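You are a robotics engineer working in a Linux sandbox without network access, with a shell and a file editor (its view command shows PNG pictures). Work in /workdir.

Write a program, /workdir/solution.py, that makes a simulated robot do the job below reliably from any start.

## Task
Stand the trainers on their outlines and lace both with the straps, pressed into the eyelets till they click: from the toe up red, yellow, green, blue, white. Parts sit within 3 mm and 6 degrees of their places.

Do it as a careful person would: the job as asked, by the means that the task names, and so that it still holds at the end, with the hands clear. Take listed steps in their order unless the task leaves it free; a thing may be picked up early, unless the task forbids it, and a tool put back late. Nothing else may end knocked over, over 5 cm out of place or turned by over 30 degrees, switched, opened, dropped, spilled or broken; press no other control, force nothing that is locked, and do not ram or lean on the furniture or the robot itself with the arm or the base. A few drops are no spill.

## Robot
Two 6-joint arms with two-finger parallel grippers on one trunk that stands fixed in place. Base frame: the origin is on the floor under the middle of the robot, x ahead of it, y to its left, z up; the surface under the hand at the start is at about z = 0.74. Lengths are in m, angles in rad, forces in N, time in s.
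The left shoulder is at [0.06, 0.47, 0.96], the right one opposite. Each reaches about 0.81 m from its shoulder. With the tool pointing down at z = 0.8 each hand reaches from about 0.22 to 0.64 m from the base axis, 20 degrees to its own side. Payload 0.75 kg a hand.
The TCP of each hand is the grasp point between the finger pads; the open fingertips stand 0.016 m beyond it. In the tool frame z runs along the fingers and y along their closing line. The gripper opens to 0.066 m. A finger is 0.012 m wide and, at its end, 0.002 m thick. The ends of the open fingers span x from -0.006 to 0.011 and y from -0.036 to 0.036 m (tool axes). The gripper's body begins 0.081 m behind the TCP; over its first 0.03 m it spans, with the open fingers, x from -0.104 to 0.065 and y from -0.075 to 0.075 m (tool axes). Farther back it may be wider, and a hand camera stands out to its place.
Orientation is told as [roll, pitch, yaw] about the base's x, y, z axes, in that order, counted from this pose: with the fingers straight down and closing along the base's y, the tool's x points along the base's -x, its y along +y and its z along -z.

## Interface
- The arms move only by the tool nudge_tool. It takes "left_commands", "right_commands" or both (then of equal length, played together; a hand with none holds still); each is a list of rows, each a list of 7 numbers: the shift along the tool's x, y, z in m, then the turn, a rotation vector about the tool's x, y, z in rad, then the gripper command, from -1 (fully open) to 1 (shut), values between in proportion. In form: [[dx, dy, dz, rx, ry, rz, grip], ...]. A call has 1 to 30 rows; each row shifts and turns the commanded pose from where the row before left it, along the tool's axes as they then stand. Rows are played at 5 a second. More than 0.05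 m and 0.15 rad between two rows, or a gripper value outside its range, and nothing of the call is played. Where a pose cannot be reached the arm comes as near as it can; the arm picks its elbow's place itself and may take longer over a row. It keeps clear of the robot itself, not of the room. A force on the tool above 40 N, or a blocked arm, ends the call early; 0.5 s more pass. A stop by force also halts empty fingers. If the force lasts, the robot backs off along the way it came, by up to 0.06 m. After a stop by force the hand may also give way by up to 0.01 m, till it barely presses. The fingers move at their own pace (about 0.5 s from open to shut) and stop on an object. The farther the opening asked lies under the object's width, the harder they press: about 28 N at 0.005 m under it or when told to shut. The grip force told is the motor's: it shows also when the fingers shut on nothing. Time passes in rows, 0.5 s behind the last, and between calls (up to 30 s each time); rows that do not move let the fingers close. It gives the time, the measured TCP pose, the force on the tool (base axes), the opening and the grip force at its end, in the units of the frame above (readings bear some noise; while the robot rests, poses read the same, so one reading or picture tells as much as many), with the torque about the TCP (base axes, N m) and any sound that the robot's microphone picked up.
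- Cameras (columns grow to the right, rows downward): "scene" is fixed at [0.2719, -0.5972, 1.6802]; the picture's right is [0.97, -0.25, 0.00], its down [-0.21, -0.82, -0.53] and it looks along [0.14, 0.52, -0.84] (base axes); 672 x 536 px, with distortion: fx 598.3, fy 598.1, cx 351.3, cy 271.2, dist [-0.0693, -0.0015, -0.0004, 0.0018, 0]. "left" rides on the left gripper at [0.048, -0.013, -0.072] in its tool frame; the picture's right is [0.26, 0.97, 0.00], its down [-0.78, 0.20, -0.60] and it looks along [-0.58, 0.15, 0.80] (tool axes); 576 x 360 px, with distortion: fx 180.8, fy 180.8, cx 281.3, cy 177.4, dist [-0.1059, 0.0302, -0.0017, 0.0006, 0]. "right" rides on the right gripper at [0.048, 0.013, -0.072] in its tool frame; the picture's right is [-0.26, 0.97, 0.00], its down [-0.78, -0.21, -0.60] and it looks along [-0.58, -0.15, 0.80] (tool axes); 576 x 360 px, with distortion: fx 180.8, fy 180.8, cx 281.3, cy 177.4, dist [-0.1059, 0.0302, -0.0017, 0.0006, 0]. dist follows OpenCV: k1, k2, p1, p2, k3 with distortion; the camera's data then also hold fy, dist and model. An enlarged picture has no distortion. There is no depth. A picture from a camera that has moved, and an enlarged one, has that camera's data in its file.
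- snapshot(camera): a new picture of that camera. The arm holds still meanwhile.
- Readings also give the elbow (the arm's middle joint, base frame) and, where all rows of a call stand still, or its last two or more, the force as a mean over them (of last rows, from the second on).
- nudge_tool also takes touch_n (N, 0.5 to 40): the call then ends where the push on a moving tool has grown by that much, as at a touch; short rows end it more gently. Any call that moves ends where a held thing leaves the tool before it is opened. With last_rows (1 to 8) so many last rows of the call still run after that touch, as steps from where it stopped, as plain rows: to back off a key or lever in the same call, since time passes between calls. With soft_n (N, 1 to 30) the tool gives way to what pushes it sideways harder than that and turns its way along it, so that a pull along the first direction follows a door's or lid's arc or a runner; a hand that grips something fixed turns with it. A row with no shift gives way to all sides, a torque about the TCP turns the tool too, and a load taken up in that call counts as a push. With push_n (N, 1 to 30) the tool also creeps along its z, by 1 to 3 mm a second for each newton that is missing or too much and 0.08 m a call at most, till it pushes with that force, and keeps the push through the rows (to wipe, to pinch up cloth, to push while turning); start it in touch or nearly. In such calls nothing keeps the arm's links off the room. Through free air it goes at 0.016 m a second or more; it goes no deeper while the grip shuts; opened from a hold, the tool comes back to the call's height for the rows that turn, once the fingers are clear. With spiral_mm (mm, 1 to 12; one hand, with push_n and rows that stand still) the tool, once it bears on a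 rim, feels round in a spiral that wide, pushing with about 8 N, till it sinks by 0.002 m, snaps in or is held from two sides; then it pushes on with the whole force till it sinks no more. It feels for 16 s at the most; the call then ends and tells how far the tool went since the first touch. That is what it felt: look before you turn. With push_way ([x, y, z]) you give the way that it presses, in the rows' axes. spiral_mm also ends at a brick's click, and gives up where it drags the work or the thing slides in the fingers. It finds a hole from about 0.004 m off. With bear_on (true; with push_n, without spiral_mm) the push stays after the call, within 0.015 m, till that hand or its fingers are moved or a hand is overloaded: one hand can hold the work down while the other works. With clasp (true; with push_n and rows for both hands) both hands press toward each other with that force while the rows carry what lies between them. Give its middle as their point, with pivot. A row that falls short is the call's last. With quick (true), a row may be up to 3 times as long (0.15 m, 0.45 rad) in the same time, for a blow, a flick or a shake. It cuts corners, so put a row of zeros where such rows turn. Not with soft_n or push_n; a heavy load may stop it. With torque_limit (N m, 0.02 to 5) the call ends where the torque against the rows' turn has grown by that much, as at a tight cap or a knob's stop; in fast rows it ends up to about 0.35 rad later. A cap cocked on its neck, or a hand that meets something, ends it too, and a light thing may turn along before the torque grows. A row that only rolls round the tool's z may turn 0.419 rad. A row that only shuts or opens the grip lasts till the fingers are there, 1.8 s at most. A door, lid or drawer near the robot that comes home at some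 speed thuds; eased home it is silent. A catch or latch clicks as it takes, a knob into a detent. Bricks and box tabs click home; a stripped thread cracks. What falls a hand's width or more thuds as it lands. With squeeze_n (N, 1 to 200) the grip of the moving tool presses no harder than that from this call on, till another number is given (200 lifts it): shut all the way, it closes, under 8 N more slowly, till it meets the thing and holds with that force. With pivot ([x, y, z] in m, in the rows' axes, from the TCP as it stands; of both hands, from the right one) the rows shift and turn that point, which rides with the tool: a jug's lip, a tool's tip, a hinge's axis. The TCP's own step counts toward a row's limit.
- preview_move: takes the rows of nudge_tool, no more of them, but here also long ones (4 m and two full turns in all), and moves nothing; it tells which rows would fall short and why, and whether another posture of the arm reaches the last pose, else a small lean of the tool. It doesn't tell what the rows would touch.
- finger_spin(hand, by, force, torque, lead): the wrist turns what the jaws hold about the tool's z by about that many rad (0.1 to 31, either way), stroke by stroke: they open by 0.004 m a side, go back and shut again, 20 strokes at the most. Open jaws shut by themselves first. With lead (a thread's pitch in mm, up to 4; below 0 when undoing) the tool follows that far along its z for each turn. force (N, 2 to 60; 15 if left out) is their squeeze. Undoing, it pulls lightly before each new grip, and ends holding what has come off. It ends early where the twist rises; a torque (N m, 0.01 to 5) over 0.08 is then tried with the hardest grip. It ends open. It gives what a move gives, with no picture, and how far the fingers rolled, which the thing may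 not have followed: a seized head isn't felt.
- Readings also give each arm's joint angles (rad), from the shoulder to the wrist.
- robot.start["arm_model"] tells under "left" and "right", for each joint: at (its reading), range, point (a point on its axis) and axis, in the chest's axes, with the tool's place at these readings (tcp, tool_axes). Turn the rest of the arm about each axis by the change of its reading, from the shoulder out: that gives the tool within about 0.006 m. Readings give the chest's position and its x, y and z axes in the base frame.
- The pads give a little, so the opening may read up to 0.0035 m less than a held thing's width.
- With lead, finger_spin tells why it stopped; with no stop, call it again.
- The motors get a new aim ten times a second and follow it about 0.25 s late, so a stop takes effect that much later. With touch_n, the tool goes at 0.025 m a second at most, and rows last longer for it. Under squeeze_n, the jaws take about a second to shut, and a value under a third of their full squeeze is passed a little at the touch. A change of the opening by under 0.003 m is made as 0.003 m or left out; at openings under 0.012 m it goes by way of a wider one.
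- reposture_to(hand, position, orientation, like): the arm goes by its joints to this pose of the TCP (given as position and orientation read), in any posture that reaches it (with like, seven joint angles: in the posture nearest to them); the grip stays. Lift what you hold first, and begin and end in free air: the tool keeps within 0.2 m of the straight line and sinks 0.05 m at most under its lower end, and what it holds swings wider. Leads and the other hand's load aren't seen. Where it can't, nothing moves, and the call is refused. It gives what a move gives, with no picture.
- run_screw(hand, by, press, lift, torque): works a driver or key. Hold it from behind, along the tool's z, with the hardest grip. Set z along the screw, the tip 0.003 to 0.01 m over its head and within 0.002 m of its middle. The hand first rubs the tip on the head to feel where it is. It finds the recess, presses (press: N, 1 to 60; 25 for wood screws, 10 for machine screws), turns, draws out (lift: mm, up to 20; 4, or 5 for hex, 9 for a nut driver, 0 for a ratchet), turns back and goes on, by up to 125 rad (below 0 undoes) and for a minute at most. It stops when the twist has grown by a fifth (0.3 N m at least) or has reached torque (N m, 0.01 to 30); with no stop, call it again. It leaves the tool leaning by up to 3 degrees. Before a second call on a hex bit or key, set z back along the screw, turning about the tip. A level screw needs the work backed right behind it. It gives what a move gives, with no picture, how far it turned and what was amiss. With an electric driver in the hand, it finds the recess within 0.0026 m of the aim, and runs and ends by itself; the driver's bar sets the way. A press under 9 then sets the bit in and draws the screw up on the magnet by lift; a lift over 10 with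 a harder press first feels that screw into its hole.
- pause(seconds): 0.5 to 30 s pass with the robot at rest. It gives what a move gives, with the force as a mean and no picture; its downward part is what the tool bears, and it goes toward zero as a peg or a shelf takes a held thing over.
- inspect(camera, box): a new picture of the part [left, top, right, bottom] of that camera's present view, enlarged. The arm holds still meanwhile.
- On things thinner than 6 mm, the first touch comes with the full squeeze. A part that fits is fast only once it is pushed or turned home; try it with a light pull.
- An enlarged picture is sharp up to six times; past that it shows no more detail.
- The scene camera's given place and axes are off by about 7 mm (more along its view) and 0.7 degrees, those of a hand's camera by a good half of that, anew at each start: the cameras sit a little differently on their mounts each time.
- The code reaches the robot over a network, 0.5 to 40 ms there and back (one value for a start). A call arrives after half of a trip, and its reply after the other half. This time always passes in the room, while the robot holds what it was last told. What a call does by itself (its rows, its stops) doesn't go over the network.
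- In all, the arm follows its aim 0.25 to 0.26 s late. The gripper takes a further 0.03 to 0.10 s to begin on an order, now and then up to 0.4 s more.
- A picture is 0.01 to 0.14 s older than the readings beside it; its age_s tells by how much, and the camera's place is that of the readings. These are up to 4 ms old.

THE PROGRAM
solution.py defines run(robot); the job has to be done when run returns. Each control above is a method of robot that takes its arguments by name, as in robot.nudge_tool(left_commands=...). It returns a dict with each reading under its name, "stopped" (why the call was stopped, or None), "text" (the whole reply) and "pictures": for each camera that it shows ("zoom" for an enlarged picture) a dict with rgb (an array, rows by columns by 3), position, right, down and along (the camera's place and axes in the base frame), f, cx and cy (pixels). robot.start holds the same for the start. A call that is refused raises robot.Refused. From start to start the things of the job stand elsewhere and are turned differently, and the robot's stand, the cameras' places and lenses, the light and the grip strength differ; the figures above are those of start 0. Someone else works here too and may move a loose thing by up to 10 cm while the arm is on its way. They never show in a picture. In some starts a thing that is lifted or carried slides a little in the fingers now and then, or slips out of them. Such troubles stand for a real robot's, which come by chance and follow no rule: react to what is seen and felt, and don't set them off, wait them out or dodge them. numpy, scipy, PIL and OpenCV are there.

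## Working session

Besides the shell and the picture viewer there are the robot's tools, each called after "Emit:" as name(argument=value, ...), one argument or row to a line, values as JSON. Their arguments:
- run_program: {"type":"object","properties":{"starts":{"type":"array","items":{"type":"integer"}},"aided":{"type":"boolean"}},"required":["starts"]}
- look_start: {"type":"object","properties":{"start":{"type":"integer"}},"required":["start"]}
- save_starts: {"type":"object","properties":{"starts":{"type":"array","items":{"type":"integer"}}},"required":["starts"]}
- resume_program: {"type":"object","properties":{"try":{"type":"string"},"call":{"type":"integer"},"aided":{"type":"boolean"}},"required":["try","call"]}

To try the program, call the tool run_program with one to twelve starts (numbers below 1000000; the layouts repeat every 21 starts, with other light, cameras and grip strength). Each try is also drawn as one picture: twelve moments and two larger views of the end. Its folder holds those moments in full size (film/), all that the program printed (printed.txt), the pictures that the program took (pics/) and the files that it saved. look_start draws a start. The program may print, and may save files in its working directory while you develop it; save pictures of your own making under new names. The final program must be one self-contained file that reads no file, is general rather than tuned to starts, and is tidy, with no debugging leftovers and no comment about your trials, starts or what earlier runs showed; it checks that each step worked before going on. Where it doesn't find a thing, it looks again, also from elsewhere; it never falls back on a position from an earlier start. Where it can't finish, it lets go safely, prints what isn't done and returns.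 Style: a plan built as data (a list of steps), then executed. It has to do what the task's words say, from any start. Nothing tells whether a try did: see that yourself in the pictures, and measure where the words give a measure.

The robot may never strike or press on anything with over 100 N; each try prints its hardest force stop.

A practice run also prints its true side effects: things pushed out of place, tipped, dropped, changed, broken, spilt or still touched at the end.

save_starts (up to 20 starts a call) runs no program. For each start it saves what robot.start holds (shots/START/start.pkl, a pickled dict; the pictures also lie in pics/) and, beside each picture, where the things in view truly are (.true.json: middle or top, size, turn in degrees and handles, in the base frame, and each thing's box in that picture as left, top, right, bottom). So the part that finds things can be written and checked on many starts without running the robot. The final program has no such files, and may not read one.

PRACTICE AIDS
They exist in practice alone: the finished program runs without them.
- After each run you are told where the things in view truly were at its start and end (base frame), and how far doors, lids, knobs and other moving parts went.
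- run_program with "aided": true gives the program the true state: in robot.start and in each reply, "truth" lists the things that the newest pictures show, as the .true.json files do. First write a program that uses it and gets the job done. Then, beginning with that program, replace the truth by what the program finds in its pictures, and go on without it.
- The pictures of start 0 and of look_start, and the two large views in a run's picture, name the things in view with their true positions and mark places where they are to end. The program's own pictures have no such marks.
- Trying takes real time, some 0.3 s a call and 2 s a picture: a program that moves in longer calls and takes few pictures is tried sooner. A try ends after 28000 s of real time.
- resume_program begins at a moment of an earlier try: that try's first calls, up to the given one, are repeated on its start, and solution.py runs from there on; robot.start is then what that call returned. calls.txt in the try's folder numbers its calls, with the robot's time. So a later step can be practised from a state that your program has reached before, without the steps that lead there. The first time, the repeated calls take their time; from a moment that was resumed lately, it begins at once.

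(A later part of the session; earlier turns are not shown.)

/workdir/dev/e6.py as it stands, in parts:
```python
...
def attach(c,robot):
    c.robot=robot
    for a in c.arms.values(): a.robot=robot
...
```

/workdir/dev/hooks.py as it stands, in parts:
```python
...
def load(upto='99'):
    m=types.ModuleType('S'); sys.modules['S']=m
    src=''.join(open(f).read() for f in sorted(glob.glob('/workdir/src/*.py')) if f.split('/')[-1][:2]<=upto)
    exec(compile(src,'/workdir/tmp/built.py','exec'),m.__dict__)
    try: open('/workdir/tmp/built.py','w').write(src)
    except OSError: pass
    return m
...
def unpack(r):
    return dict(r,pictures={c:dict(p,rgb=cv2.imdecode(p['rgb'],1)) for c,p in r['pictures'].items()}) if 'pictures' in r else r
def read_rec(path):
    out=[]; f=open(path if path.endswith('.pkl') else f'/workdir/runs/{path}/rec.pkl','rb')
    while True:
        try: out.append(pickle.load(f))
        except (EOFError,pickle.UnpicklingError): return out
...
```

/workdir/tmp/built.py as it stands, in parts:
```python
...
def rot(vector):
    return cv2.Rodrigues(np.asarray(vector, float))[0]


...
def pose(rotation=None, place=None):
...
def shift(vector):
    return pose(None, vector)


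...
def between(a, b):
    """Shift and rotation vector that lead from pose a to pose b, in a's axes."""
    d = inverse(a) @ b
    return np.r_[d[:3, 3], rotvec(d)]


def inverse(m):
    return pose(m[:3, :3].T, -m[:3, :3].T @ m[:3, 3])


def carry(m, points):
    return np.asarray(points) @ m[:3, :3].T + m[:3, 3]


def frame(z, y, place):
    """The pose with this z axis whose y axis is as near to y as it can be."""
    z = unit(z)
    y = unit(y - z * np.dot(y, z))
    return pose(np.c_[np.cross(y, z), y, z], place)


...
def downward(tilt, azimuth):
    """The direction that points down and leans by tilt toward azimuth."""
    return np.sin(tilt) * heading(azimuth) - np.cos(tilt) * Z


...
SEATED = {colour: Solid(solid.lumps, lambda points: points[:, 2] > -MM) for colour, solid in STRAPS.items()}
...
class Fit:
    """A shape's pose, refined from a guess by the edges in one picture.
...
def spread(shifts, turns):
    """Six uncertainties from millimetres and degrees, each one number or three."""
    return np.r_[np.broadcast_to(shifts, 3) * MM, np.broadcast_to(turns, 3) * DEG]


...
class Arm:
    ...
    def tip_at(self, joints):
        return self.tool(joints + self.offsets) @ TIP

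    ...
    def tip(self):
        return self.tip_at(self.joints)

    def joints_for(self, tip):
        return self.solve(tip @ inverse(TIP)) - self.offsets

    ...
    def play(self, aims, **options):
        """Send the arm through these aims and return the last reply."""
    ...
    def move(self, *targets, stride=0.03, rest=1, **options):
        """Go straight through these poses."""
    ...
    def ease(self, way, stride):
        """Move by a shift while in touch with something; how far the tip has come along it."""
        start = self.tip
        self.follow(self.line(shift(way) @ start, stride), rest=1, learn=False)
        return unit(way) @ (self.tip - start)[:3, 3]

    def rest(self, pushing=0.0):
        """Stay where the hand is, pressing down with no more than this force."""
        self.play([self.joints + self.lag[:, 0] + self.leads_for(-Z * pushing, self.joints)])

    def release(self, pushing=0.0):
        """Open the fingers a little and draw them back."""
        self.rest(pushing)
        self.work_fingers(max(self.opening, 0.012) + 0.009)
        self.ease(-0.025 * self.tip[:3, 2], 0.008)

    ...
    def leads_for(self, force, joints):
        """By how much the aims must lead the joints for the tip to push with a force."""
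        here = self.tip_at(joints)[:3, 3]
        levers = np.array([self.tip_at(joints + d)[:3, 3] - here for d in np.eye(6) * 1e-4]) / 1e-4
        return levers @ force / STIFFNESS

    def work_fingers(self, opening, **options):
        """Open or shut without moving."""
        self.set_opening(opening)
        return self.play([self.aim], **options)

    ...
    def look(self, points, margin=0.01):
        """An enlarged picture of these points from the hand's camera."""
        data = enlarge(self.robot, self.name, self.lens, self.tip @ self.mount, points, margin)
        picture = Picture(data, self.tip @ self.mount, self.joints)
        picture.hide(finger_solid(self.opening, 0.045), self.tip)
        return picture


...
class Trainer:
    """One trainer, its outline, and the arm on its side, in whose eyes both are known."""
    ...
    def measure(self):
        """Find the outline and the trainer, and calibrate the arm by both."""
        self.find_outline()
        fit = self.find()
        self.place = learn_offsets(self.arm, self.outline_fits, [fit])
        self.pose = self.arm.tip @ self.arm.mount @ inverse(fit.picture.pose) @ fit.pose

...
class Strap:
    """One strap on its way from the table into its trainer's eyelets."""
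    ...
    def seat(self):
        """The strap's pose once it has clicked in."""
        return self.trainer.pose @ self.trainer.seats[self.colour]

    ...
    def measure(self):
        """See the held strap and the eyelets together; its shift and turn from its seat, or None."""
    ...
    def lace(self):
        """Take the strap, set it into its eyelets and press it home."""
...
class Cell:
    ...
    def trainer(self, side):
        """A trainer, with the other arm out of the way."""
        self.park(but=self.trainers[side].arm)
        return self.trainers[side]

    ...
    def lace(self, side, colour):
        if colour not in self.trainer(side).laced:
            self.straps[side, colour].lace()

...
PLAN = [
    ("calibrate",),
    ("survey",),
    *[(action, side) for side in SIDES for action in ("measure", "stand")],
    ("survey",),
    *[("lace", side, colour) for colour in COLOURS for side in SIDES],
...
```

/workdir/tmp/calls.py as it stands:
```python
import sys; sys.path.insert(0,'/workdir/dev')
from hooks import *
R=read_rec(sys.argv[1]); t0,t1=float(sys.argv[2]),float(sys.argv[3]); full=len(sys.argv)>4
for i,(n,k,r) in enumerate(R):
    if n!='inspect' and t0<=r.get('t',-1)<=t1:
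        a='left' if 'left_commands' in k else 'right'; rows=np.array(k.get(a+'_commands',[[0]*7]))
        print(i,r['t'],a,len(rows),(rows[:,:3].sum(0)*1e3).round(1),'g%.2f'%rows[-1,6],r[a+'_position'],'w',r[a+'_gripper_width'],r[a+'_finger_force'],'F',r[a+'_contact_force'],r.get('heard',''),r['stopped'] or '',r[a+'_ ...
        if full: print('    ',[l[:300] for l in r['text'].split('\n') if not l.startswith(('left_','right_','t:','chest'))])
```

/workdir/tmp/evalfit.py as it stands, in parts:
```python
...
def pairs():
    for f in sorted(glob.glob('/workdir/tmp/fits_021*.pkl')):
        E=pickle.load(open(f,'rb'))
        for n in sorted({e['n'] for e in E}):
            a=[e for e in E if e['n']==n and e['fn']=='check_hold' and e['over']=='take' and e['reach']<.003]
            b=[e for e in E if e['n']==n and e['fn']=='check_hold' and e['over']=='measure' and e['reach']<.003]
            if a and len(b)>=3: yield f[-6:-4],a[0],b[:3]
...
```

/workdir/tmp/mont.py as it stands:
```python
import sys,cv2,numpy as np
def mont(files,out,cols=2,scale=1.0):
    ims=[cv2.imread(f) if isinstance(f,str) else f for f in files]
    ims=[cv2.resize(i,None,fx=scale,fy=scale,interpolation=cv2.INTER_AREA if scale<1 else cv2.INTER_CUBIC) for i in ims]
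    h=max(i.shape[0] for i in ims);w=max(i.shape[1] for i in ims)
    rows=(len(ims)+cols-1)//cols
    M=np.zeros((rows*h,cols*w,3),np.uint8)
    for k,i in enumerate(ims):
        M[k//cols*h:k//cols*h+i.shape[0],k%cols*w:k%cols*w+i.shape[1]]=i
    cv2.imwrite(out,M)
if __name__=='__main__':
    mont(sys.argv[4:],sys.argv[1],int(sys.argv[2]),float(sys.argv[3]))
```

Emit:
resume_program(
  try="035_start8",
  call=263,
  aided=true,
)

```text
start 8: the program ran to its end; ended at 322 s after 14 calls; force stops 0; side effects: tr yellow left is still touched; picture: runs/040_start8/film.png
truly, at the start (base frame, m): washed left trainer middle [0.575, -0.244, 0.801], turned 93.0 degrees; washed right trainer middle [0.56, 0.186, 0.801], turned 90.0 degrees; yellow lace strap middle [0.605, -0.363, 0.757], turned -90.0 degrees; green lace strap middle [0.445, -0.363, 0.757], turned -90.0 degrees; blue lace strap middle [0.295, -0.263, 0.744], turned 7.0 degrees; white lace strap middle [0.332, -0.173, 0.744], turned 120.0 degrees; red lace strap middle [0.302, 0.11, 0.744], turned -96.0 degrees; yellow lace strap middle [0.351, 0.099, 0.744], turned -88.0 degrees; green lace strap middle [0.68, 0.296, 0.744], turned -154.0 degrees; blue lace strap middle [0.469, 0.275, 0.757], turned -172.0 degrees; white lace strap middle [0.325, 0.299, 0.744], turned 130.0 degrees; tongue of the washed right trainer middle [0.562, 0.187, 0.828], turned to -0.0 degrees (shut 0.0, open 50.0); tongue of the washed left trainer middle [0.577, -0.246, 0.828], turned to -0.0 degrees (shut 0.0, open 50.0); blue foam bottle middle [0.53, 0.415, 0.793], turned -90.0 degrees
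truly, at the end (base frame, m): washed left trainer middle [0.558, -0.098, 0.813], turned 90.0 degrees; washed right trainer middle [0.56, 0.04, 0.813], turned 90.0 degrees; red lace strap middle [0.513, -0.1, 0.829], turned 89.0 degrees; yellow lace strap middle [0.552, -0.11, 0.855], turned -90.0 degrees; green lace strap middle [0.445, -0.363, 0.757], turned -90.0 degrees; blue lace strap middle [0.295, -0.263, 0.744], turned 7.0 degrees; white lace strap middle [0.332, -0.173, 0.744], turned 120.0 degrees; red lace strap middle [0.526, 0.041, 0.836], turned 90.0 degrees; yellow lace strap middle [0.351, 0.099, 0.744], turned -88.0 degrees; green lace strap middle [0.68, 0.296, 0.744], turned -154.0 degrees; blue lace strap middle [0.469, 0.275, 0.757], turned -172.0 degrees; white lace strap middle [0.325, 0.299, 0.744], turned 130.0 degrees; tongue of the washed left trainer middle [0.56, -0.101, 0.84], turned to -0.0 degrees (shut 0.0, open 50.0); tongue of the washed right trainer middle [0.561, 0.041, 0.84], turned to -0.0 degrees (shut 0.0, open 50.0); leaflet middle [0.833, -0.073, 0.882], turned -93.0 degrees; cartridge cap middle [0.6, -0.457, 0.753], turned -90.0 degrees
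truly, parts that move: tongue of the washed right trainer turns from 0 (shut) to 50 (open) degrees: -0 at the start, -0 to -0 on the way, -0 at the end; tongue of the washed left trainer turns from 0 (shut) to 50 (open) degrees: -0 at the start, -0 to -0 on the way, -0 at the end
```

```bash
cd /workdir; for r in 039 040; do grep -v '^$' runs/${r}_start8/printed.txt | cut -c1-230; done
```

```text
exp 1
303.1 [0.5342, -0.1079, 0.8745] [-9.0, -7.9, 3.5]   [('was', [0.558, -0.098, 0.813], 0), ('red', [0.524, -0.1, 0.836], 0), ('yel', [0.54, -0.101, 0.856], 1), ('ton', [0.56, -0.101, 0.84], -0.0)]
305.7 [0.5347, -0.1073, 0.8713] [-8.4, -8.3, 4.5]   [('was', [0.558, -0.098, 0.813], 0), ('red', [0.524, -0.1, 0.836], 0), ('yel', [0.541, -0.1, 0.852], 1), ('ton', [0.56, -0.101, 0.84], -0.0)]
308.3 [0.5357, -0.1069, 0.87] [-2.6, -3.1, 4.4]   [('was', [0.558, -0.098, 0.813], 0), ('red', [0.524, -0.1, 0.836], 0), ('yel', [0.542, -0.1, 0.851], 1), ('ton', [0.56, -0.101, 0.84], -0.0)]
310.9 [0.5359, -0.1062, 0.8695] [-4.3, -4.0, 6.9] pop  [('was', [0.559, -0.098, 0.813], 0), ('red', [0.513, -0.099, 0.829], 95), ('yel', [0.542, -0.099, 0.851], 1), ('ton', [0.561, -0.1, 0.84], -0.0)]
313.5 [0.5362, -0.106, 0.8694] [-6.8, -5.7, 10.2]   [('was', [0.559, -0.098, 0.813], 0), ('red', [0.514, -0.099, 0.829], 95), ('yel', [0.542, -0.099, 0.851], 1), ('ton', [0.561, -0.1, 0.84], -0.0)]
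316.0 [0.5371, -0.1054, 0.8692] [-4.9, -2.6, 10.2]   [('was', [0.56, -0.097, 0.813], 0), ('red', [0.514, -0.098, 0.829], 95), ('yel', [0.543, -0.099, 0.851], 1), ('ton', [0.562, -0.099, 0.84], -0.0)]
exp 2
302.5 [0.5476, 0.0134, 0.9024] [-7.9, -11.6, 1.8]   [('was', [0.558, -0.098, 0.813], 0), ('red', [0.524, -0.1, 0.836], 0), ('ton', [0.56, -0.101, 0.84], -0.0)]
305.3 [0.5479, 0.0145, 0.8677] [-2.7, -3.2, 4.9]   [('was', [0.558, -0.098, 0.813], 0), ('red', [0.524, -0.1, 0.836], 0), ('ton', [0.56, -0.101, 0.84], -0.0)]
307.1 [0.547, 0.0154, 0.9057] [-7.6, -12.9, 3.0]   
309.8 [0.5467, 0.0159, 0.8651] [7.9, 14.4, 5.3]   [('was', [0.558, -0.098, 0.813], 0), ('red', [0.524, -0.1, 0.836], 0), ('ton', [0.56, -0.101, 0.84], -0.0)]
311.6 [0.5458, 0.017, 0.9068] [-6.7, -9.9, 2.7]   
313.2 [0.543, -0.1191, 0.8827] [15.6, 17.7, -5.1]   [('was', [0.558, -0.098, 0.813], 0), ('red', [0.524, -0.1, 0.836], 0), ('yel', [0.548, -0.113, 0.864], 8), ('ton', [0.56, -0.101, 0.84], -0.0)]
319.8 [0.5456, -0.1181, 0.8782] [-3.0, -2.5, 5.0]   [('was', [0.558, -0.098, 0.813], 0), ('red', [0.524, -0.1, 0.836], 0), ('yel', [0.551, -0.111, 0.859], 7), ('ton', [0.56, -0.101, 0.84], -0.0)]
322.3 [0.5469, -0.1174, 0.8736] [1.9, 3.4, 7.3] pop  [('was', [0.558, -0.098, 0.813], 0), ('red', [0.513, -0.1, 0.829], 95), ('yel', [0.552, -0.11, 0.855], 7), ('ton', [0.56, -0.101, 0.84], -0.0)]
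```

```bash
cd /workdir; ls runs/035_start8 | grep -E '_(29[7-9]|30[0-7])s'; f=$(ls runs/035_start8/o*_300s_yellow_hold*.jpg runs/035_start8/o*_303s_yellow_hold*.jpg runs/035_start8/o*_189s_red_hold*.jpg runs/035_start8/o*_185s_red_hold*.jpg); python3 tmp/mont.py tmp/v.png 2 1.0 $f
```

```text
o103_297s_yellow_hold97.jpg
o104_297s_eye84_128.jpg
o105_299s_yellow_hold94.jpg
o106_299s_eye85_129.jpg
o107_300s_yellow_hold93.jpg
o108_300s_eye83_90.jpg
o109_303s_yellow_hold86.jpg
o110_303s_eye84_84.jpg
o111_307s_yellow_hold82.jpg
o112_307s_eye82_66.jpg
```

View /workdir/tmp/v.png

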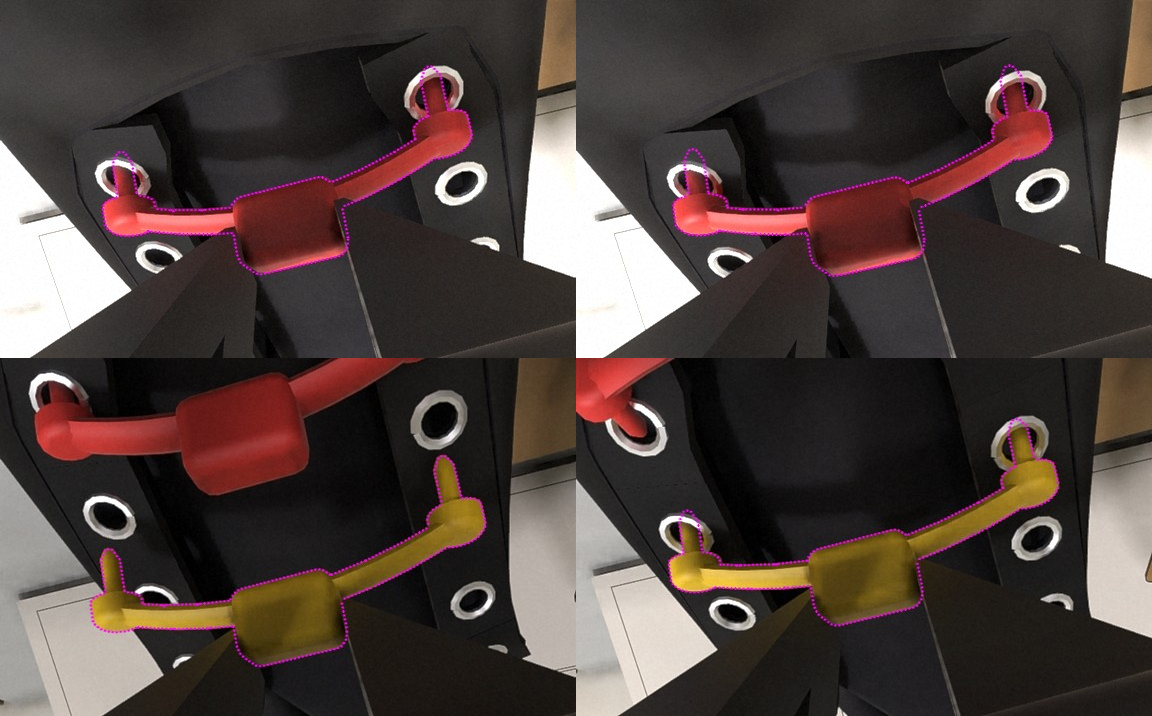

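```bash
cd /workdir; cat > tmp/prev.py <<'E'
"""replay from checkpoints; pose of the previous strap relative to the trainer in the same picture"""
import sys,io,contextlib; sys.path.insert(0,'/workdir/dev')
from hooks import *
S=load()
class Done(BaseException): pass
class Rep:
    Refused=ValueError
    def __init__(s,R,k): s.R,s.k=R,k
    def __getattr__(s,name):
        def call(**kw):
            s.k+=1
            if s.k>=len(s.R) or s.R[s.k][0]!=name: raise Done
            return unpack(s.R[s.k][2])
        return call
fit0=S.Trainer.fit; OUT=[]
def fit(t,p,g,d):
    h=p.hidden.copy(); f=fit0(t,p,g,d)
    if t.laced and f.support>.6:
        c=t.laced[-1]; p.hidden=h; seat=f.pose@t.seats[c]
        k=S.Fit(p,S.SEATED[c],c,seat,S.spread(3,4),2e-3)
        if k.support>.6: OUT.append((c,S.between(seat,k.pose),k.count))
    return f
S.Trainer.fit=fit
press0=S.Strap.press; SN={}
def press(s,h):
    press0(s,h); SN[s.name]=S.between(s.seat,s.arm.tip@S.inverse(s.held))
S.Strap.press=press
fmt=lambda d:' '.join('%5.1f'%v for v in np.r_[d[:3]*1e3,np.degrees(d[3:])])
for run in sys.argv[1:]:
    R=read_rec(run)
    for f in sorted(glob.glob(f'/workdir/runs/{run}/ck*pkl'))[6:16]:
        c,k=pickle.load(open(f,'rb')); rob=Rep(R,int(f.split('call')[1].split('_')[0])); c.robot=rob
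        for a in c.arms.values(): a.robot=rob
        OUT.clear()
        try: c.lace(*S.PLAN[k][1:])
        except (Done,S.Failed): pass
        if OUT:
            col,d,n=max(OUT[:3],key=lambda o:o[2]); name=c.straps[S.PLAN[k][1],col].name
            print(run,S.PLAN[k][1][0],'%-6s'%col,fmt(d),n,'| snap',fmt(SN.get(name,np.zeros(6))),flush=True)
E
(python3 tmp/prev.py 035_start8 035_start21 035_start4 > tmp/prevA.txt 2>&1 &  python3 tmp/prev.py 035_start34 035_start5 035_start22 035_start18 035_start33 > tmp/prevB.txt 2>&1; wait); cat tmp/prevA.txt tmp/prevB.txt | sort -k2,3 | cut -c5-; grep -n . runs/036_start8/calls.txt | head -3; grep -v '^$' runs/036_start8/printed.txt | cut -c1-200
```

```text
               ~~~~~~~~~~~~~~~~^^^^^^^^
               ~~~~~~~~~~~~~~~~^^^^^^^^
             ~~~~~~~~~~~~~~~~~~~^^
             ~~~~~~~~~~~~~~~~~~~^^
           ~~~~~~~~~~~~~~~~^^^^^^
           ~~~~~~~~~~~~~~~~^^^^^^
       ~~~~~~~~~~~^^^^^^^^^^^^
       ~~~~~~~~~~~^^^^^^^^^^^^
     ~~~~~~^^^^^^^^^^^^^^^^
     ~~~~~~^^^^^^^^^^^^^^^^
self.find()
self.find()
~~~~~~~~~^^
~~~~~~~~~^^
~~~~~~~~~~~~~~~~~~~~~~~~~~~~~~^^
~~~~~~~~~~~~~~~~~~~~~~~~~~~~~~^^
le "/workdir/tmp/built.py", line 1387, in scene_hints
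le "/workdir/tmp/built.py", line 1387, in scene_hints
le "/workdir/tmp/built.py", line 1404, in places_to_look
le "/workdir/tmp/built.py", line 1404, in places_to_look
le "/workdir/tmp/built.py", line 1439, in find
le "/workdir/tmp/built.py", line 1439, in find
le "/workdir/tmp/built.py", line 1719, in lace
le "/workdir/tmp/built.py", line 1719, in lace
le "/workdir/tmp/built.py", line 1770, in survey
le "/workdir/tmp/built.py", line 1770, in survey
le "/workdir/tmp/built.py", line 1804, in lace
le "/workdir/tmp/built.py", line 1804, in lace
le "/workdir/tmp/built.py", line 850, in survey
le "/workdir/tmp/built.py", line 850, in survey
le "/workdir/tmp/prev.py", line 35, in <module>
le "/workdir/tmp/prev.py", line 35, in <module>
Error: 'function' object is not subscriptable
Error: 'function' object is not subscriptable
eback (most recent call last):
eback (most recent call last):
lens = robot.start["pictures"]["scene"]
lens = robot.start["pictures"]["scene"]
scene = survey(self.robot)
scene = survey(self.robot)
try: c.lace(*S.PLAN[k][1:])
try: c.lace(*S.PLAN[k][1:])
self.straps[side, colour].lace()
self.straps[side, colour].lace()
yield from self.scene_hints(True)[:3]
yield from self.scene_hints(True)[:3]
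scene, hints = self.cell.survey(afresh), []
scene, hints = self.cell.survey(afresh), []
start34 l green    0.1  -0.7  -0.1  -1.1  -0.1   0.0 200 | snap   0.6  -2.3  -0.7  -0.7  -0.4  -0.1
start8 l green    0.1  -0.7  -0.1  -0.9   0.0  -0.7 229 | snap   0.4  -1.3  -0.4  -1.8   0.3  -0.6
start34 l red      0.1  -0.7  -0.1  -1.2  -0.1  -1.0 166 | snap   0.4  -0.7  -0.5  -0.7   0.2  -0.7
start8 l red      0.1  -0.8   0.0  -1.5   0.1  -1.7 175 | snap  -0.1  -0.5   0.2  -1.8   0.4  -0.4
start34 l yellow  -0.1  -0.7   0.6  -1.6  -0.6  -1.2 32 | snap  -0.1  -0.2  -0.3  -0.5   0.1  -0.9
start8 l yellow   0.1  -0.6  -0.1  -1.4  -0.1  -0.3 220 | snap  -0.1  -1.0  -0.3  -0.8   0.4  -0.4
for place in self.places_to_look():
for place in self.places_to_look():
start34 r green   -0.2  -0.7  -0.0  -1.2   0.0   0.3 216 | snap  -0.1  -0.9  -0.4  -0.6  -0.1   0.1
start34 r red     -0.0  -0.8  -0.1  -1.6   0.3   0.2 197 | snap   0.0  -0.7  -0.2   0.4  -0.2  -0.1
start8 r red     -0.1  -0.7  -0.2  -1.5   0.2  -0.3 196 | snap   0.4  -0.6  -0.3   0.0   0.1  -0.1
start34 r yellow  -0.1  -0.8  -0.1  -1.9   0.2   0.7 193 | snap   0.1  -1.4  -0.4  -0.1  -0.5   0.6
start8 r yellow  -0.1  -0.7  -0.1  -1.4   0.2   0.2 216 | snap  -0.1  -1.3  -0.4  -0.4  -0.1   0.3
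1:1 2.5 s nudge_tool
2:2 2.6 s inspect
3:3 2.9 s inspect
   > start [('washed l', [0.559, -0.097, 0.816], 90.0, 1), ('red lace', [0.525, -0.099, 0.84], 89.0, 1), ('leaflet', [0.833, -0.073, 0.882], -93.0, 0)]
190.4 [0.5129, -0.1059, 0.8616] [9.3, 8.4, -13.3]  None
   > up [('washed l', [0.559, -0.097, 0.82], 90.0, 1), ('red lace', [0.525, -0.099, 0.843], 89.0, 1), ('leaflet', [0.833, -0.073, 0.882], -93.0, 0)]
191.3 [0.5122, -0.1066, 0.8657] [1.6, -0.1, -12.4]  None
   > up [('washed l', [0.557, -0.098, 0.822], 90.0, 4), ('red lace', [0.524, -0.099, 0.847], 88.0, 4), ('leaflet', [0.833, -0.073, 0.882], -93.0, 0)]
192.1 [0.5122, -0.1063, 0.8721] [2.0, 0.2, -12.3]  None
   > up [('washed l', [0.555, -0.099, 0.827], 90.0, 6), ('red lace', [0.524, -0.1, 0.853], 88.0, 6), ('leaflet', [0.833, -0.073, 0.882], -93.0, 0)]
192.9 [0.5133, -0.1051, 0.8774] [1.5, 0.0, -13.0]  None
   > up [('washed l', [0.555, -0.098, 0.831], 89.0, 8), ('red lace', [0.525, -0.099, 0.859], 88.0, 8), ('leaflet', [0.833, -0.073, 0.882], -93.0, 0)]
```

```bash
cd /workdir; sed -i 's/def __init__(s,R,k): s.R,s.k=R,k/def __init__(s,R,k): s.R,s.k=R,k; s.start=unpack(R[0][2])/' tmp/prev.py; (python3 tmp/prev.py 035_start8 035_start21 035_start4 > tmp/prevA.txt 2>&1 &  python3 tmp/prev.py 035_start34 035_start5 035_start22 035_start18 035_start33 > tmp/prevB.txt 2>&1; wait); cat tmp/prevA.txt tmp/prevB.txt | grep '^035' | sort -k2,3 | cut -c10-
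```

```text
21 l blue    -0.0  -1.1  -0.4  -0.6   0.1  -0.7 205 | snap  -0.3  -0.9  -0.5  -1.4   0.2  -0.0
34 l blue    -0.2  -1.3  -0.5   0.7   0.1  -0.5 174 | snap   0.0  -0.9  -0.2  -2.9   0.0  -0.1
21 l green    0.1  -0.7  -0.0  -1.1  -0.1  -0.4 211 | snap   0.2  -0.9  -0.3  -0.0  -0.3  -0.3
34 l green    0.1  -0.7  -0.1  -1.1  -0.1   0.0 200 | snap   0.6  -2.3  -0.7  -0.7  -0.4  -0.1
8 l green    0.1  -0.7  -0.1  -0.9   0.0  -0.7 229 | snap   0.4  -1.3  -0.4  -1.8   0.3  -0.6
21 l red     -0.0  -0.9  -0.3  -1.1  -0.1  -1.0 162 | snap  -0.0  -0.5  -0.4  -0.7   0.2  -0.1
22 l red      0.1  -0.7  -0.0  -1.9   0.1  -1.4 233 | snap   0.0  -1.0  -0.3  -1.2   0.3  -1.1
33 l red      0.0  -0.6  -0.1  -2.0  -0.1   0.5 215 | snap   0.2  -0.6  -0.5  -0.3   0.2   0.1
34 l red      0.1  -0.7  -0.1  -1.2  -0.1  -1.0 166 | snap   0.4  -0.7  -0.5  -0.7   0.2  -0.7
4 l red      0.0  -0.7  -0.2  -1.6  -0.1   0.4 209 | snap  -0.2  -0.4  -0.8   0.8   1.0  -0.1
5 l red      0.0  -0.7  -0.1  -1.4  -0.1  -0.8 169 | snap   0.6  -1.4  -0.2  -0.8  -0.2  -0.3
8 l red      0.1  -0.8   0.0  -1.5   0.1  -1.7 175 | snap  -0.1  -0.5   0.2  -1.8   0.4  -0.4
21 l yellow   0.1  -0.5   0.1  -0.8  -0.1  -1.1 35 | snap  -0.1  -0.9  -0.5  -0.7   0.1  -0.2
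22 l yellow   0.1  -0.7  -0.1  -1.5  -0.1  -1.0 208 | snap   0.1  -0.7  -0.7   0.3   0.2  -0.1
33 l yellow   0.1  -0.5  -0.0  -1.6  -0.1   0.5 200 | snap   0.0  -1.0  -0.2  -0.7  -0.1   0.4
34 l yellow  -0.1  -0.7   0.6  -1.6  -0.6  -1.2 32 | snap  -0.1  -0.2  -0.3  -0.5   0.1  -0.9
4 l yellow  -0.2  -0.1   1.3   0.5   0.8  -0.4 54 | snap  -0.3   0.1  -0.9  -0.5   0.9  -0.0
5 l yellow   0.1  -0.6  -0.0  -1.6  -0.2  -0.4 202 | snap  -0.3  -0.9  -0.3  -0.7   0.3  -0.3
8 l yellow   0.1  -0.6  -0.1  -1.4  -0.1  -0.3 220 | snap  -0.1  -1.0  -0.3  -0.8   0.4  -0.4
21 r blue    -0.0  -1.6  -0.5   2.1  -0.2   1.0 162 | snap   0.2  -1.2  -0.6  -1.6  -0.1   0.1
34 r blue     0.0  -1.1  -0.4  -0.7   0.0  -0.1 156 | snap   0.1  -0.8   0.1  -1.5   0.3  -0.2
21 r green   -0.2  -0.9  -0.1  -0.7  -0.0   1.1 191 | snap   0.1  -0.8  -0.4  -0.7  -0.2   0.1
34 r green   -0.2  -0.7  -0.0  -1.2   0.0   0.3 216 | snap  -0.1  -0.9  -0.4  -0.6  -0.1   0.1
21 r red     -0.1  -0.8  -0.2  -1.2   0.1   0.7 200 | snap  -0.2  -1.3  -0.3  -0.2  -0.4   0.5
22 r red     -0.1  -0.7  -0.1  -1.5   0.1   0.8 182 | snap  -0.3  -0.9  -0.0  -0.4   0.4   0.3
33 r red     -0.1  -0.7  -0.1  -1.6   0.2   0.4 202 | snap  -0.1  -1.0  -0.4  -0.3   0.0   0.5
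34 r red     -0.0  -0.8  -0.1  -1.6   0.3   0.2 197 | snap   0.0  -0.7  -0.2   0.4  -0.2  -0.1
4 r red      0.2  -0.0   0.9   0.8  -0.3  -0.2 50 | snap  -0.2  -0.7  -0.5   0.0   0.4   0.3
5 r red     -0.1  -0.8  -0.2  -1.6   0.1   0.8 186 | snap   0.0  -1.0  -0.2  -0.6  -0.2   0.5
8 r red     -0.1  -0.7  -0.2  -1.5   0.2  -0.3 196 | snap   0.4  -0.6  -0.3   0.0   0.1  -0.1
21 r yellow  -0.1  -0.8  -0.1  -1.4   0.1   0.8 200 | snap   0.4  -0.6  -0.1  -0.7  -0.3   0.1
33 r yellow   0.2  -0.1   1.5  -0.8   0.4   0.6 62 | snap  -0.2  -1.3  -0.3  -0.2  -0.3   0.4
34 r yellow  -0.1  -0.8  -0.1  -1.9   0.2   0.7 193 | snap   0.1  -1.4  -0.4  -0.1  -0.5   0.6
4 r yellow  -0.1  -0.7  -0.0  -1.6   0.1   0.4 210 | snap  -0.3  -1.2  -0.0   0.0   0.0   0.1
5 r yellow  -0.2  -0.6  -0.0  -1.6   0.1  -0.5 203 | snap   0.3  -1.1   0.2  -3.3   0.3  -0.6
8 r yellow  -0.1  -0.7  -0.1  -1.4   0.2   0.2 216 | snap  -0.1  -1.3  -0.4  -0.4  -0.1   0.3
```

```bash
cd /workdir; tail -14 runs/036_start8/calls.txt | tr '\n' ';'; echo; python3 tmp/calls.py 035_start8 182 195; for r in 8 21 34 22 33 4 5; do grep -v '^$' runs/035_start$r/printed.txt | grep -A1 'ease 8 ->' | grep measure | sed 's/  */ /g; s/\[ /[/g' | awk -v r=$r '{printf "%s ", $8} END {print " <- start", r}'; done
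```

```text
177 186.0 s nudge_tool;178 187.0 s nudge_tool;179 187.7 s nudge_tool;180 189.2 s nudge_tool;181 189.3 s inspect;182 189.7 s snapshot;183 190.4 s nudge_tool;184 190.5 s snapshot;185 191.3 s nudge_tool;186 191.3 s snapshot;187 192.1 s nudge_tool;188 192.1 s snapshot;189 192.9 s nudge_tool;190 192.9 s snapshot;
173 182.8 right 3 [-0.3  1.8  6.2] g1.00 [0.5142, -0.1043, 0.8675] w 0.0147 33.0 F [-7.9, -8.8, 4.6]   
175 184.8 right 6 [15.9 -3.5 10.6] g1.00 [0.5136, -0.1052, 0.8553] w 0.0147 33.3 F [1.1, 3.0, 6.4]   
177 186.0 right 2 [ 8.8 -2.6  4.6] g1.00 [0.5136, -0.1052, 0.8548] w 0.0147 33.2 F [0.4, 1.3, 10.0]   
178 187.0 right 2 [ 8.8 -2.7  4.6] g1.00 [0.5136, -0.1053, 0.854] w 0.0147 33.1 F [2.3, 2.2, 14.7] snap  
179 187.7 right 1 [-29.9   7.5 -19.3] g1.00 [0.5135, -0.1054, 0.8543] w 0.0147 32.6 F [1.4, 1.9, -1.5]   
180 189.2 right 4 [-18.    3.1 -14.2] g1.00 [0.512, -0.1069, 0.8562] w 0.0147 33.2 F [6.0, 7.9, -10.7]   
182 190.5 right 2 [31.7 -8.7 21.1] g1.00 [0.5116, -0.1072, 0.8542] w 0.0147 33.1 F [2.7, 1.3, 5.0]   
183 191.2 right 1 [-12.3   2.5  -9.3] g1.00 [0.5116, -0.1072, 0.8544] w 0.0147 32.9 F [6.6, 8.4, -1.8]   
184 192.2 right 1 [0. 0. 0.] g0.28 [0.5115, -0.1073, 0.8543] w 0.0237 0.1 F [5.7, 6.4, -2.1]   
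185 193.7 right 5 [ -4.9   0.1 -32.4] g0.28 [0.4926, -0.1069, 0.8705] w 0.0237 0.1 F [12.1, 12.9, -6.4]   
186 194.7 right 1 [0. 0. 0.] g0.00 [0.4924, -0.107, 0.8707] w 0.0237 0.1 F [11.6, 12.6, -7.3]   
-0.9] 0.1] -0.4] 0.3] -0.7] -0. -0.3]  <- start 8
-0.5] 0.2 -0.2] 0.6] -0.3] 0.3] -0.3] 0.2] 0.5] 0.4]  <- start 21
-1. 0. -1. 0.8] 0.1] 0.1] -0.3] -0.4] 0.7] -0.6]  <- start 34
-1.4] 0.5] 0.9] 1.1] 0.5]  <- start 22
-0.1] 0.5] 0.5] 0.7] -0.5] 0.3]  <- start 33
-0.2] 0.5] 0.3] 0.4] -0.2] 0.7]  <- start 4
-0.2 0.6] -0.7] -0.3] -1. 0.3]  <- start 5
```

```bash
cd /workdir; cat >> dev/hooks.py <<'E'
class Hybrid:
    """replays a record from call k up to call n, then goes on with the live robot"""
    def __init__(s,run,k,n,robot):
        s.R=read_rec(run); s.k,s.n,s.robot=k,n,robot; s.start=unpack(s.R[0][2]); s.Refused=robot.Refused
    def __getattr__(s,name):
        def call(**kw):
            s.k+=1
            if s.k<=s.n:
                assert s.R[s.k][0]==name,(s.k,name); return unpack(s.R[s.k][2])
            return getattr(s.robot,name)(**kw)
        return call
E
cat > dev/e16.py <<'E'
from e6 import *
class Done(BaseException): pass
def poke(s):
    a=s.arm; t=s.trainer
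    tip=S.frame(S.downward(.6,0),S.Y,S.carry(t.pose,t.eyelets.pairs[2,0]+[8e-3,0,6e-3]))
    a.move(S.shift(S.Z*.03)@a.tip); a.work_fingers(0); a.move(S.shift(S.Z*.015)@tip)
    p=a.look(S.carry(s.seat,s.solid.points),.02)
    for k in range(2):
        a.ease(-S.Z*.022,.003); aim=a.aim; a.play([aim+a.leads_for(-S.Z*8,a.joints)]*2); print('poked',a.force,a.sounds); a.ease(S.Z*.02,.006)
def fast(s):
    a=s.arm; standing=s.trainer.pose
    rise=a.ease(S.Z*.008,.004); s.measure(); s.trainer.pose=standing; a.ease(-S.Z*(rise+1e-3),.004); a.rest(); s.measure()
    n=len(glob.glob('/workdir/tmp/e16_*')); open(f'/workdir/tmp/e16_{n}','w'); print('exp',n)
    for d in [[2,2,2,-2],[],[-2,-2,-2]][n]:
        c=S.shift(s.seat[:3,3]); tip=a.tip_at(a.aim)
        a.play([a.joints_for(c@S.pose(S.rot(S.Z*d*S.DEG))@S.inverse(c)@tip)]*2); print('twist',d,a.reply['right_moment']); s.measure()
    a.release(); s.pose=s.seat; 
    poke(s); raise Done
S.Strap.is_fast=fast
@guarded
def run(robot):
    f=glob.glob('/workdir/runs/035_start8/ck07*')[0]; c,k=pickle.load(open(f,'rb'))
    attach(c,Hybrid('035_start8',int(f.split('call')[1].split('_')[0]),181,robot))
    try: c.lace('left','red')
    except Done: pass
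E
cat > solution.py <<'E'
import sys; sys.path.insert(0,'/workdir/dev'); import e16
def run(robot): e16.run(robot)
E
rm -f tmp/e16_*
```

```text
(no output)
```

Emit:
resume_program(
  try="035_start8",
  call=181,
)

```text
start 8: the program ran to its end; ended at 224 s after 24 calls; force stops 0; side effects: none; picture: runs/041_start8/film.png
truly, at the start (base frame, m): washed left trainer middle [0.575, -0.244, 0.801], turned 93.0 degrees; washed right trainer middle [0.56, 0.186, 0.801], turned 90.0 degrees; yellow lace strap middle [0.605, -0.363, 0.757], turned -90.0 degrees; green lace strap middle [0.445, -0.363, 0.757], turned -90.0 degrees; blue lace strap middle [0.295, -0.263, 0.744], turned 7.0 degrees; white lace strap middle [0.332, -0.173, 0.744], turned 120.0 degrees; red lace strap middle [0.302, 0.11, 0.744], turned -96.0 degrees; yellow lace strap middle [0.351, 0.099, 0.744], turned -88.0 degrees; green lace strap middle [0.68, 0.296, 0.744], turned -154.0 degrees; blue lace strap middle [0.469, 0.275, 0.757], turned -172.0 degrees; white lace strap middle [0.325, 0.299, 0.744], turned 130.0 degrees; tongue of the washed right trainer middle [0.562, 0.187, 0.828], turned to -0.0 degrees (shut 0.0, open 50.0); tongue of the washed left trainer middle [0.577, -0.246, 0.828], turned to -0.0 degrees (shut 0.0, open 50.0); blue foam bottle middle [0.53, 0.415, 0.793], turned -90.0 degrees
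truly, at the end (base frame, m): washed left trainer middle [0.56, -0.098, 0.813], turned 90.0 degrees; washed right trainer middle [0.559, 0.036, 0.813], turned 90.0 degrees; red lace strap middle [0.526, -0.1, 0.837], turned 90.0 degrees; yellow lace strap middle [0.605, -0.363, 0.757], turned -90.0 degrees; green lace strap middle [0.445, -0.363, 0.757], turned -90.0 degrees; blue lace strap middle [0.295, -0.263, 0.744], turned 7.0 degrees; white lace strap middle [0.332, -0.173, 0.744], turned 120.0 degrees; red lace strap middle [0.302, 0.11, 0.744], turned -96.0 degrees; yellow lace strap middle [0.351, 0.099, 0.744], turned -88.0 degrees; green lace strap middle [0.68, 0.296, 0.744], turned -154.0 degrees; blue lace strap middle [0.469, 0.275, 0.757], turned -172.0 degrees; white lace strap middle [0.325, 0.299, 0.744], turned 130.0 degrees; tongue of the washed left trainer middle [0.562, -0.101, 0.84], turned to -0.0 degrees (shut 0.0, open 50.0); tongue of the washed right trainer middle [0.561, 0.038, 0.84], turned to -0.0 degrees (shut 0.0, open 50.0); leaflet middle [0.833, -0.073, 0.882], turned -93.0 degrees; cartridge cap middle [0.6, -0.457, 0.753], turned -90.0 degrees
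truly, parts that move: tongue of the washed right trainer turns from 0 (shut) to 50 (open) degrees: -0 at the start, -0 to -0 on the way, -0 at the end; tongue of the washed left trainer turns from 0 (shut) to 50 (open) degrees: -0 at the start, -0 to -0 on the way, -0 at the end
```

Emit:
resume_program(
  try="035_start8",
  call=181,
)

```text
start 8: the program ran to its end; ended at 220 s after 16 calls; force stops 0; side effects: none; picture: runs/042_start8/film.png
truly, at the start (base frame, m): washed left trainer middle [0.575, -0.244, 0.801], turned 93.0 degrees; washed right trainer middle [0.56, 0.186, 0.801], turned 90.0 degrees; yellow lace strap middle [0.605, -0.363, 0.757], turned -90.0 degrees; green lace strap middle [0.445, -0.363, 0.757], turned -90.0 degrees; blue lace strap middle [0.295, -0.263, 0.744], turned 7.0 degrees; white lace strap middle [0.332, -0.173, 0.744], turned 120.0 degrees; red lace strap middle [0.302, 0.11, 0.744], turned -96.0 degrees; yellow lace strap middle [0.351, 0.099, 0.744], turned -88.0 degrees; green lace strap middle [0.68, 0.296, 0.744], turned -154.0 degrees; blue lace strap middle [0.469, 0.275, 0.757], turned -172.0 degrees; white lace strap middle [0.325, 0.299, 0.744], turned 130.0 degrees; tongue of the washed right trainer middle [0.562, 0.187, 0.828], turned to -0.0 degrees (shut 0.0, open 50.0); tongue of the washed left trainer middle [0.577, -0.246, 0.828], turned to -0.0 degrees (shut 0.0, open 50.0); blue foam bottle middle [0.53, 0.415, 0.793], turned -90.0 degrees
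truly, at the end (base frame, m): washed left trainer middle [0.56, -0.098, 0.813], turned 90.0 degrees; washed right trainer middle [0.559, 0.036, 0.813], turned 90.0 degrees; red lace strap middle [0.526, -0.099, 0.837], turned 89.0 degrees; yellow lace strap middle [0.605, -0.363, 0.757], turned -90.0 degrees; green lace strap middle [0.445, -0.363, 0.757], turned -90.0 degrees; blue lace strap middle [0.295, -0.263, 0.744], turned 7.0 degrees; white lace strap middle [0.332, -0.173, 0.744], turned 120.0 degrees; red lace strap middle [0.302, 0.11, 0.744], turned -96.0 degrees; yellow lace strap middle [0.351, 0.099, 0.744], turned -88.0 degrees; green lace strap middle [0.68, 0.296, 0.744], turned -154.0 degrees; blue lace strap middle [0.469, 0.275, 0.757], turned -172.0 degrees; white lace strap middle [0.325, 0.299, 0.744], turned 130.0 degrees; tongue of the washed left trainer middle [0.561, -0.1, 0.84], turned to -0.0 degrees (shut 0.0, open 50.0); tongue of the washed right trainer middle [0.561, 0.038, 0.84], turned to -0.0 degrees (shut 0.0, open 50.0); leaflet middle [0.833, -0.073, 0.882], turned -93.0 degrees; cartridge cap middle [0.6, -0.457, 0.753], turned -90.0 degrees
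truly, parts that move: tongue of the washed right trainer turns from 0 (shut) to 50 (open) degrees: -0 at the start, -0 to -0 on the way, -0 at the end; tongue of the washed left trainer turns from 0 (shut) to 50 (open) degrees: -0 at the start, -0 to -0 on the way, -0 at the end
```

```bash
cd /workdir; for r in 041 042; do grep -v '^$' runs/${r}_start8/printed.txt | sed -n '/ease 8/,$p' | sed 's/  */ /g' | cut -c1-190; done
```

```text
189s ease 8 -> 1.8
189s measure [-0. -0.9 0.2] [-1.6 0. -0.9] shoe [-2.9 -2.9 -1.1] [-0.3 0.2 0.4] hold True w14.7 sup 0.80/198 [ 0.1 -4.5 -0.2] [-7.9 -1.2 1.2]
201s note right pop F [2.3 3.4 5.9]
201s ease -3 -> -0.0
202s measure [-0.4 -1. 1.8] [-0. 0.6 -1.3] shoe [-3. -2.8 -2.7] [0.1 0.1 0.6] hold True w14.7 sup 0.86/224 [ 0. -4.2 -0.3] [-6.1 -0.9 0.9]
exp 0
twist 2 [-0.21, -0.07, -0.35]
203s measure [-0. -1.4 1.3] [-0.8 0.6 0.5] shoe [-2.7 -2.8 -2.6] [ 0.1 -0.1 0.7] hold True w14.7 sup 0.81/202 [ 0. -4.3 -0.2] [-7. -0.9 1. ]
twist 2 [-0.26, 0.04, -0.56]
204s measure [-0. -1.1 1.3] [-0.6 0.6 2.2] shoe [-2.4 -2.8 -2.7] [ 0.2 -0.2 0.5] hold True w14.7 sup 0.81/201 [-0. -4.4 -0.2] [-7. -0.9 1. ]
twist 2 [-0.21, -0.01, -0.6]
206s measure [-0.1 -1. 1.3] [-1.5 0.3 2.8] shoe [-2.5 -2.7 -2.6] [ 0.1 -0.1 0.4] hold True w14.7 sup 0.82/198 [-0.2 -4.2 -0.1] [-7.9 -0.8 -0.3]
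twist -2 [0.25, -0.07, 0.37]
207s measure [-0.5 -0.7 1.9] [-1.5 1.7 1.8] shoe [-2.5 -2.7 -1.8] [ 1. -0.2 0.4] hold True w14.7 sup 0.84/215 [-0.2 -4.4 -0.1] [-7.9 -0.7 -0.7]
216s ease -22 -> 18.8
poked [ 7. 6.6 19.4] ['snap', 'pop']
219s ease 20 -> 16.5
221s ease -22 -> 17.3
poked [ 3.1 3.1 19.8] ['snap', 'pop']
224s ease 20 -> 16.7
189s ease 8 -> 1.8
189s measure [-0. -0.9 0.2] [-1.6 0. -0.9] shoe [-2.9 -2.9 -1.1] [-0.3 0.2 0.4] hold True w14.7 sup 0.80/198 [ 0.1 -4.5 -0.2] [-7.9 -1.2 1.2]
202s note right pop F [-0.8 -0.5 7.1]
202s ease -3 -> -1.3
203s measure [-1. -0.1 3.1] [ 0.3 0.4 -0.6] shoe [-2. -2.1 -2.6] [0.1 0. 0.1] hold True w14.7 sup 0.87/233 [ 0.1 -4. -0.3] [-5.6 -1.2 1.1]
exp 1
213s ease -22 -> 16.8
poked [ 0.1 1.5 17.5] ['snap', 'pop']
215s ease 20 -> 19.2
218s ease -22 -> 20.4
poked [11.8 9.9 17.9] ['snap', 'pop']
220s ease 20 -> 18.5
```

```bash
cd /workdir; python3 - <<'E'
import sys; sys.path.insert(0,'dev')
from hooks import *
R=read_rec('035_start8'); pickle.dump({k:R[k][1].get('right_commands') for k in range(175,186)},open('tmp/rows8.pkl','wb'))
E
cat > dev/e17.py <<'E'
import sys,glob,pickle,numpy as np
from scipy.spatial.transform import Rotation
def run(robot):
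    n=len(glob.glob('/workdir/tmp/e17_*')); open(f'/workdir/tmp/e17_{n}','w'); W=pickle.load(open('/workdir/tmp/rows8.pkl','rb'))
    def go(rows,name):
        r=robot.nudge_tool(right_commands=np.array(rows).tolist()); print(name,r['t'],r['right_position'],r['right_contact_force'],r['right_moment'],r.get('heard',''),r['stopped'] or '',flush=True)
    def back(rows): return np.array(rows)[::-1]*([-1]*6+[1])
    print('exp',n)
    if n==0:
        for k in range(5): go(W[182],'down'); go(back(W[182]),'up')
    if n==1:
        go(W[182],'down'); go(W[183],'rest')
        for k in range(3):
            for j in range(3): go(W[177],'press')
            go(np.array(W[177])*([-3]*6+[1]),'relax')
        for k in range(3): r=robot.pause(seconds=4); print(r['t'],r.get('heard'))
        for j in range(3): go(W[177],'press')
        go(np.array(W[177])*([-3]*6+[1]),'relax')
E
cat > solution.py <<'E'
import sys; sys.path.insert(0,'/workdir/dev'); import e17
def run(robot): e17.run(robot)
E
rm -f tmp/e17_*
```

```text
(no output)
```

Emit:
resume_program(
  try="035_start8",
  call=181,
)

```text
start 8: the program ran to its end; ended at 199 s after 10 calls; force stops 0; side effects: tr red left is still touched; picture: runs/043_start8/film.png
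truly, at the start (base frame, m): washed left trainer middle [0.575, -0.244, 0.801], turned 93.0 degrees; washed right trainer middle [0.56, 0.186, 0.801], turned 90.0 degrees; yellow lace strap middle [0.605, -0.363, 0.757], turned -90.0 degrees; green lace strap middle [0.445, -0.363, 0.757], turned -90.0 degrees; blue lace strap middle [0.295, -0.263, 0.744], turned 7.0 degrees; white lace strap middle [0.332, -0.173, 0.744], turned 120.0 degrees; red lace strap middle [0.302, 0.11, 0.744], turned -96.0 degrees; yellow lace strap middle [0.351, 0.099, 0.744], turned -88.0 degrees; green lace strap middle [0.68, 0.296, 0.744], turned -154.0 degrees; blue lace strap middle [0.469, 0.275, 0.757], turned -172.0 degrees; white lace strap middle [0.325, 0.299, 0.744], turned 130.0 degrees; tongue of the washed right trainer middle [0.562, 0.187, 0.828], turned to -0.0 degrees (shut 0.0, open 50.0); tongue of the washed left trainer middle [0.577, -0.246, 0.828], turned to -0.0 degrees (shut 0.0, open 50.0); blue foam bottle middle [0.53, 0.415, 0.793], turned -90.0 degrees
truly, at the end (base frame, m): washed left trainer middle [0.563, -0.091, 0.818], turned 90.0 degrees; washed right trainer middle [0.559, 0.036, 0.813], turned 90.0 degrees; red lace strap middle [0.529, -0.091, 0.841], turned 88.0 degrees; yellow lace strap middle [0.605, -0.363, 0.757], turned -90.0 degrees; blue lace strap middle [0.295, -0.263, 0.744], turned 7.0 degrees; white lace strap middle [0.332, -0.173, 0.744], turned 120.0 degrees; red lace strap middle [0.302, 0.11, 0.744], turned -96.0 degrees; yellow lace strap middle [0.351, 0.099, 0.744], turned -88.0 degrees; green lace strap middle [0.68, 0.296, 0.744], turned -154.0 degrees; blue lace strap middle [0.469, 0.275, 0.757], turned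 -172.0 degrees; white lace strap middle [0.325, 0.299, 0.744], turned 130.0 degrees; tongue of the washed left trainer middle [0.565, -0.092, 0.844], turned to -0.0 degrees (shut 0.0, open 50.0); tongue of the washed right trainer middle [0.561, 0.038, 0.84], turned to -0.0 degrees (shut 0.0, open 50.0); leaflet middle [0.833, -0.073, 0.882], turned -93.0 degrees; cartridge cap middle [0.6, -0.457, 0.753], turned -90.0 degrees; scent cartridge middle [0.685, -0.46, 0.765], turned -90.0 degrees
truly, parts that move: tongue of the washed right trainer turns from 0 (shut) to 50 (open) degrees: -0 at the start, -0 to -0 on the way, -0 at the end; tongue of the washed left trainer turns from 0 (shut) to 50 (open) degrees: -0 at the start, -0 to -0 on the way, -0 at the end
exp 0
down 190.2 [0.5115, -0.1076, 0.8544] [1.4, 0.4, 4.1] [0.42, 0.02, 0.28]  
up 191.3 [0.5127, -0.1052, 0.8578] [-1.0, -2.0, -10.0] [0.35, 0.14, 0.32]  
down 192.2 [0.5127, -0.1052, 0.854] [1.2, 1.5, 7.1] [0.26, 0.15, 0.05]  
up 193.1 [0.5139, -0.1034, 0.8571] [-2.2, -3.3, -10.0] [0.13, 0.04, 0.2]  
down 194.1 [0.514, -0.1039, 0.8543] [0.8, 1.8, 7.6] [-0.01, 0.14, -0.11]  
up 195.0 [0.5158, -0.1027, 0.857] [-2.4, -4.8, -9.4] [0.08, 0.03, 0.23]  
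down 195.9 [0.516, -0.1022, 0.8549] [-5.1, -5.6, 8.5] [0.27, -0.01, 0.2]  
up 196.9 [0.5165, -0.1004, 0.8575] [-6.1, -8.0, -7.2] [0.04, 0.02, 0.27]  
down 197.8 [0.5163, -0.0996, 0.856] [-10.4, -7.8, 11.6] [0.2, 0.22, 0.2]  
up 198.8 [0.5175, -0.0976, 0.8594] [-11.3, -12.2, -5.1] [0.0, 0.04, 0.26]
```

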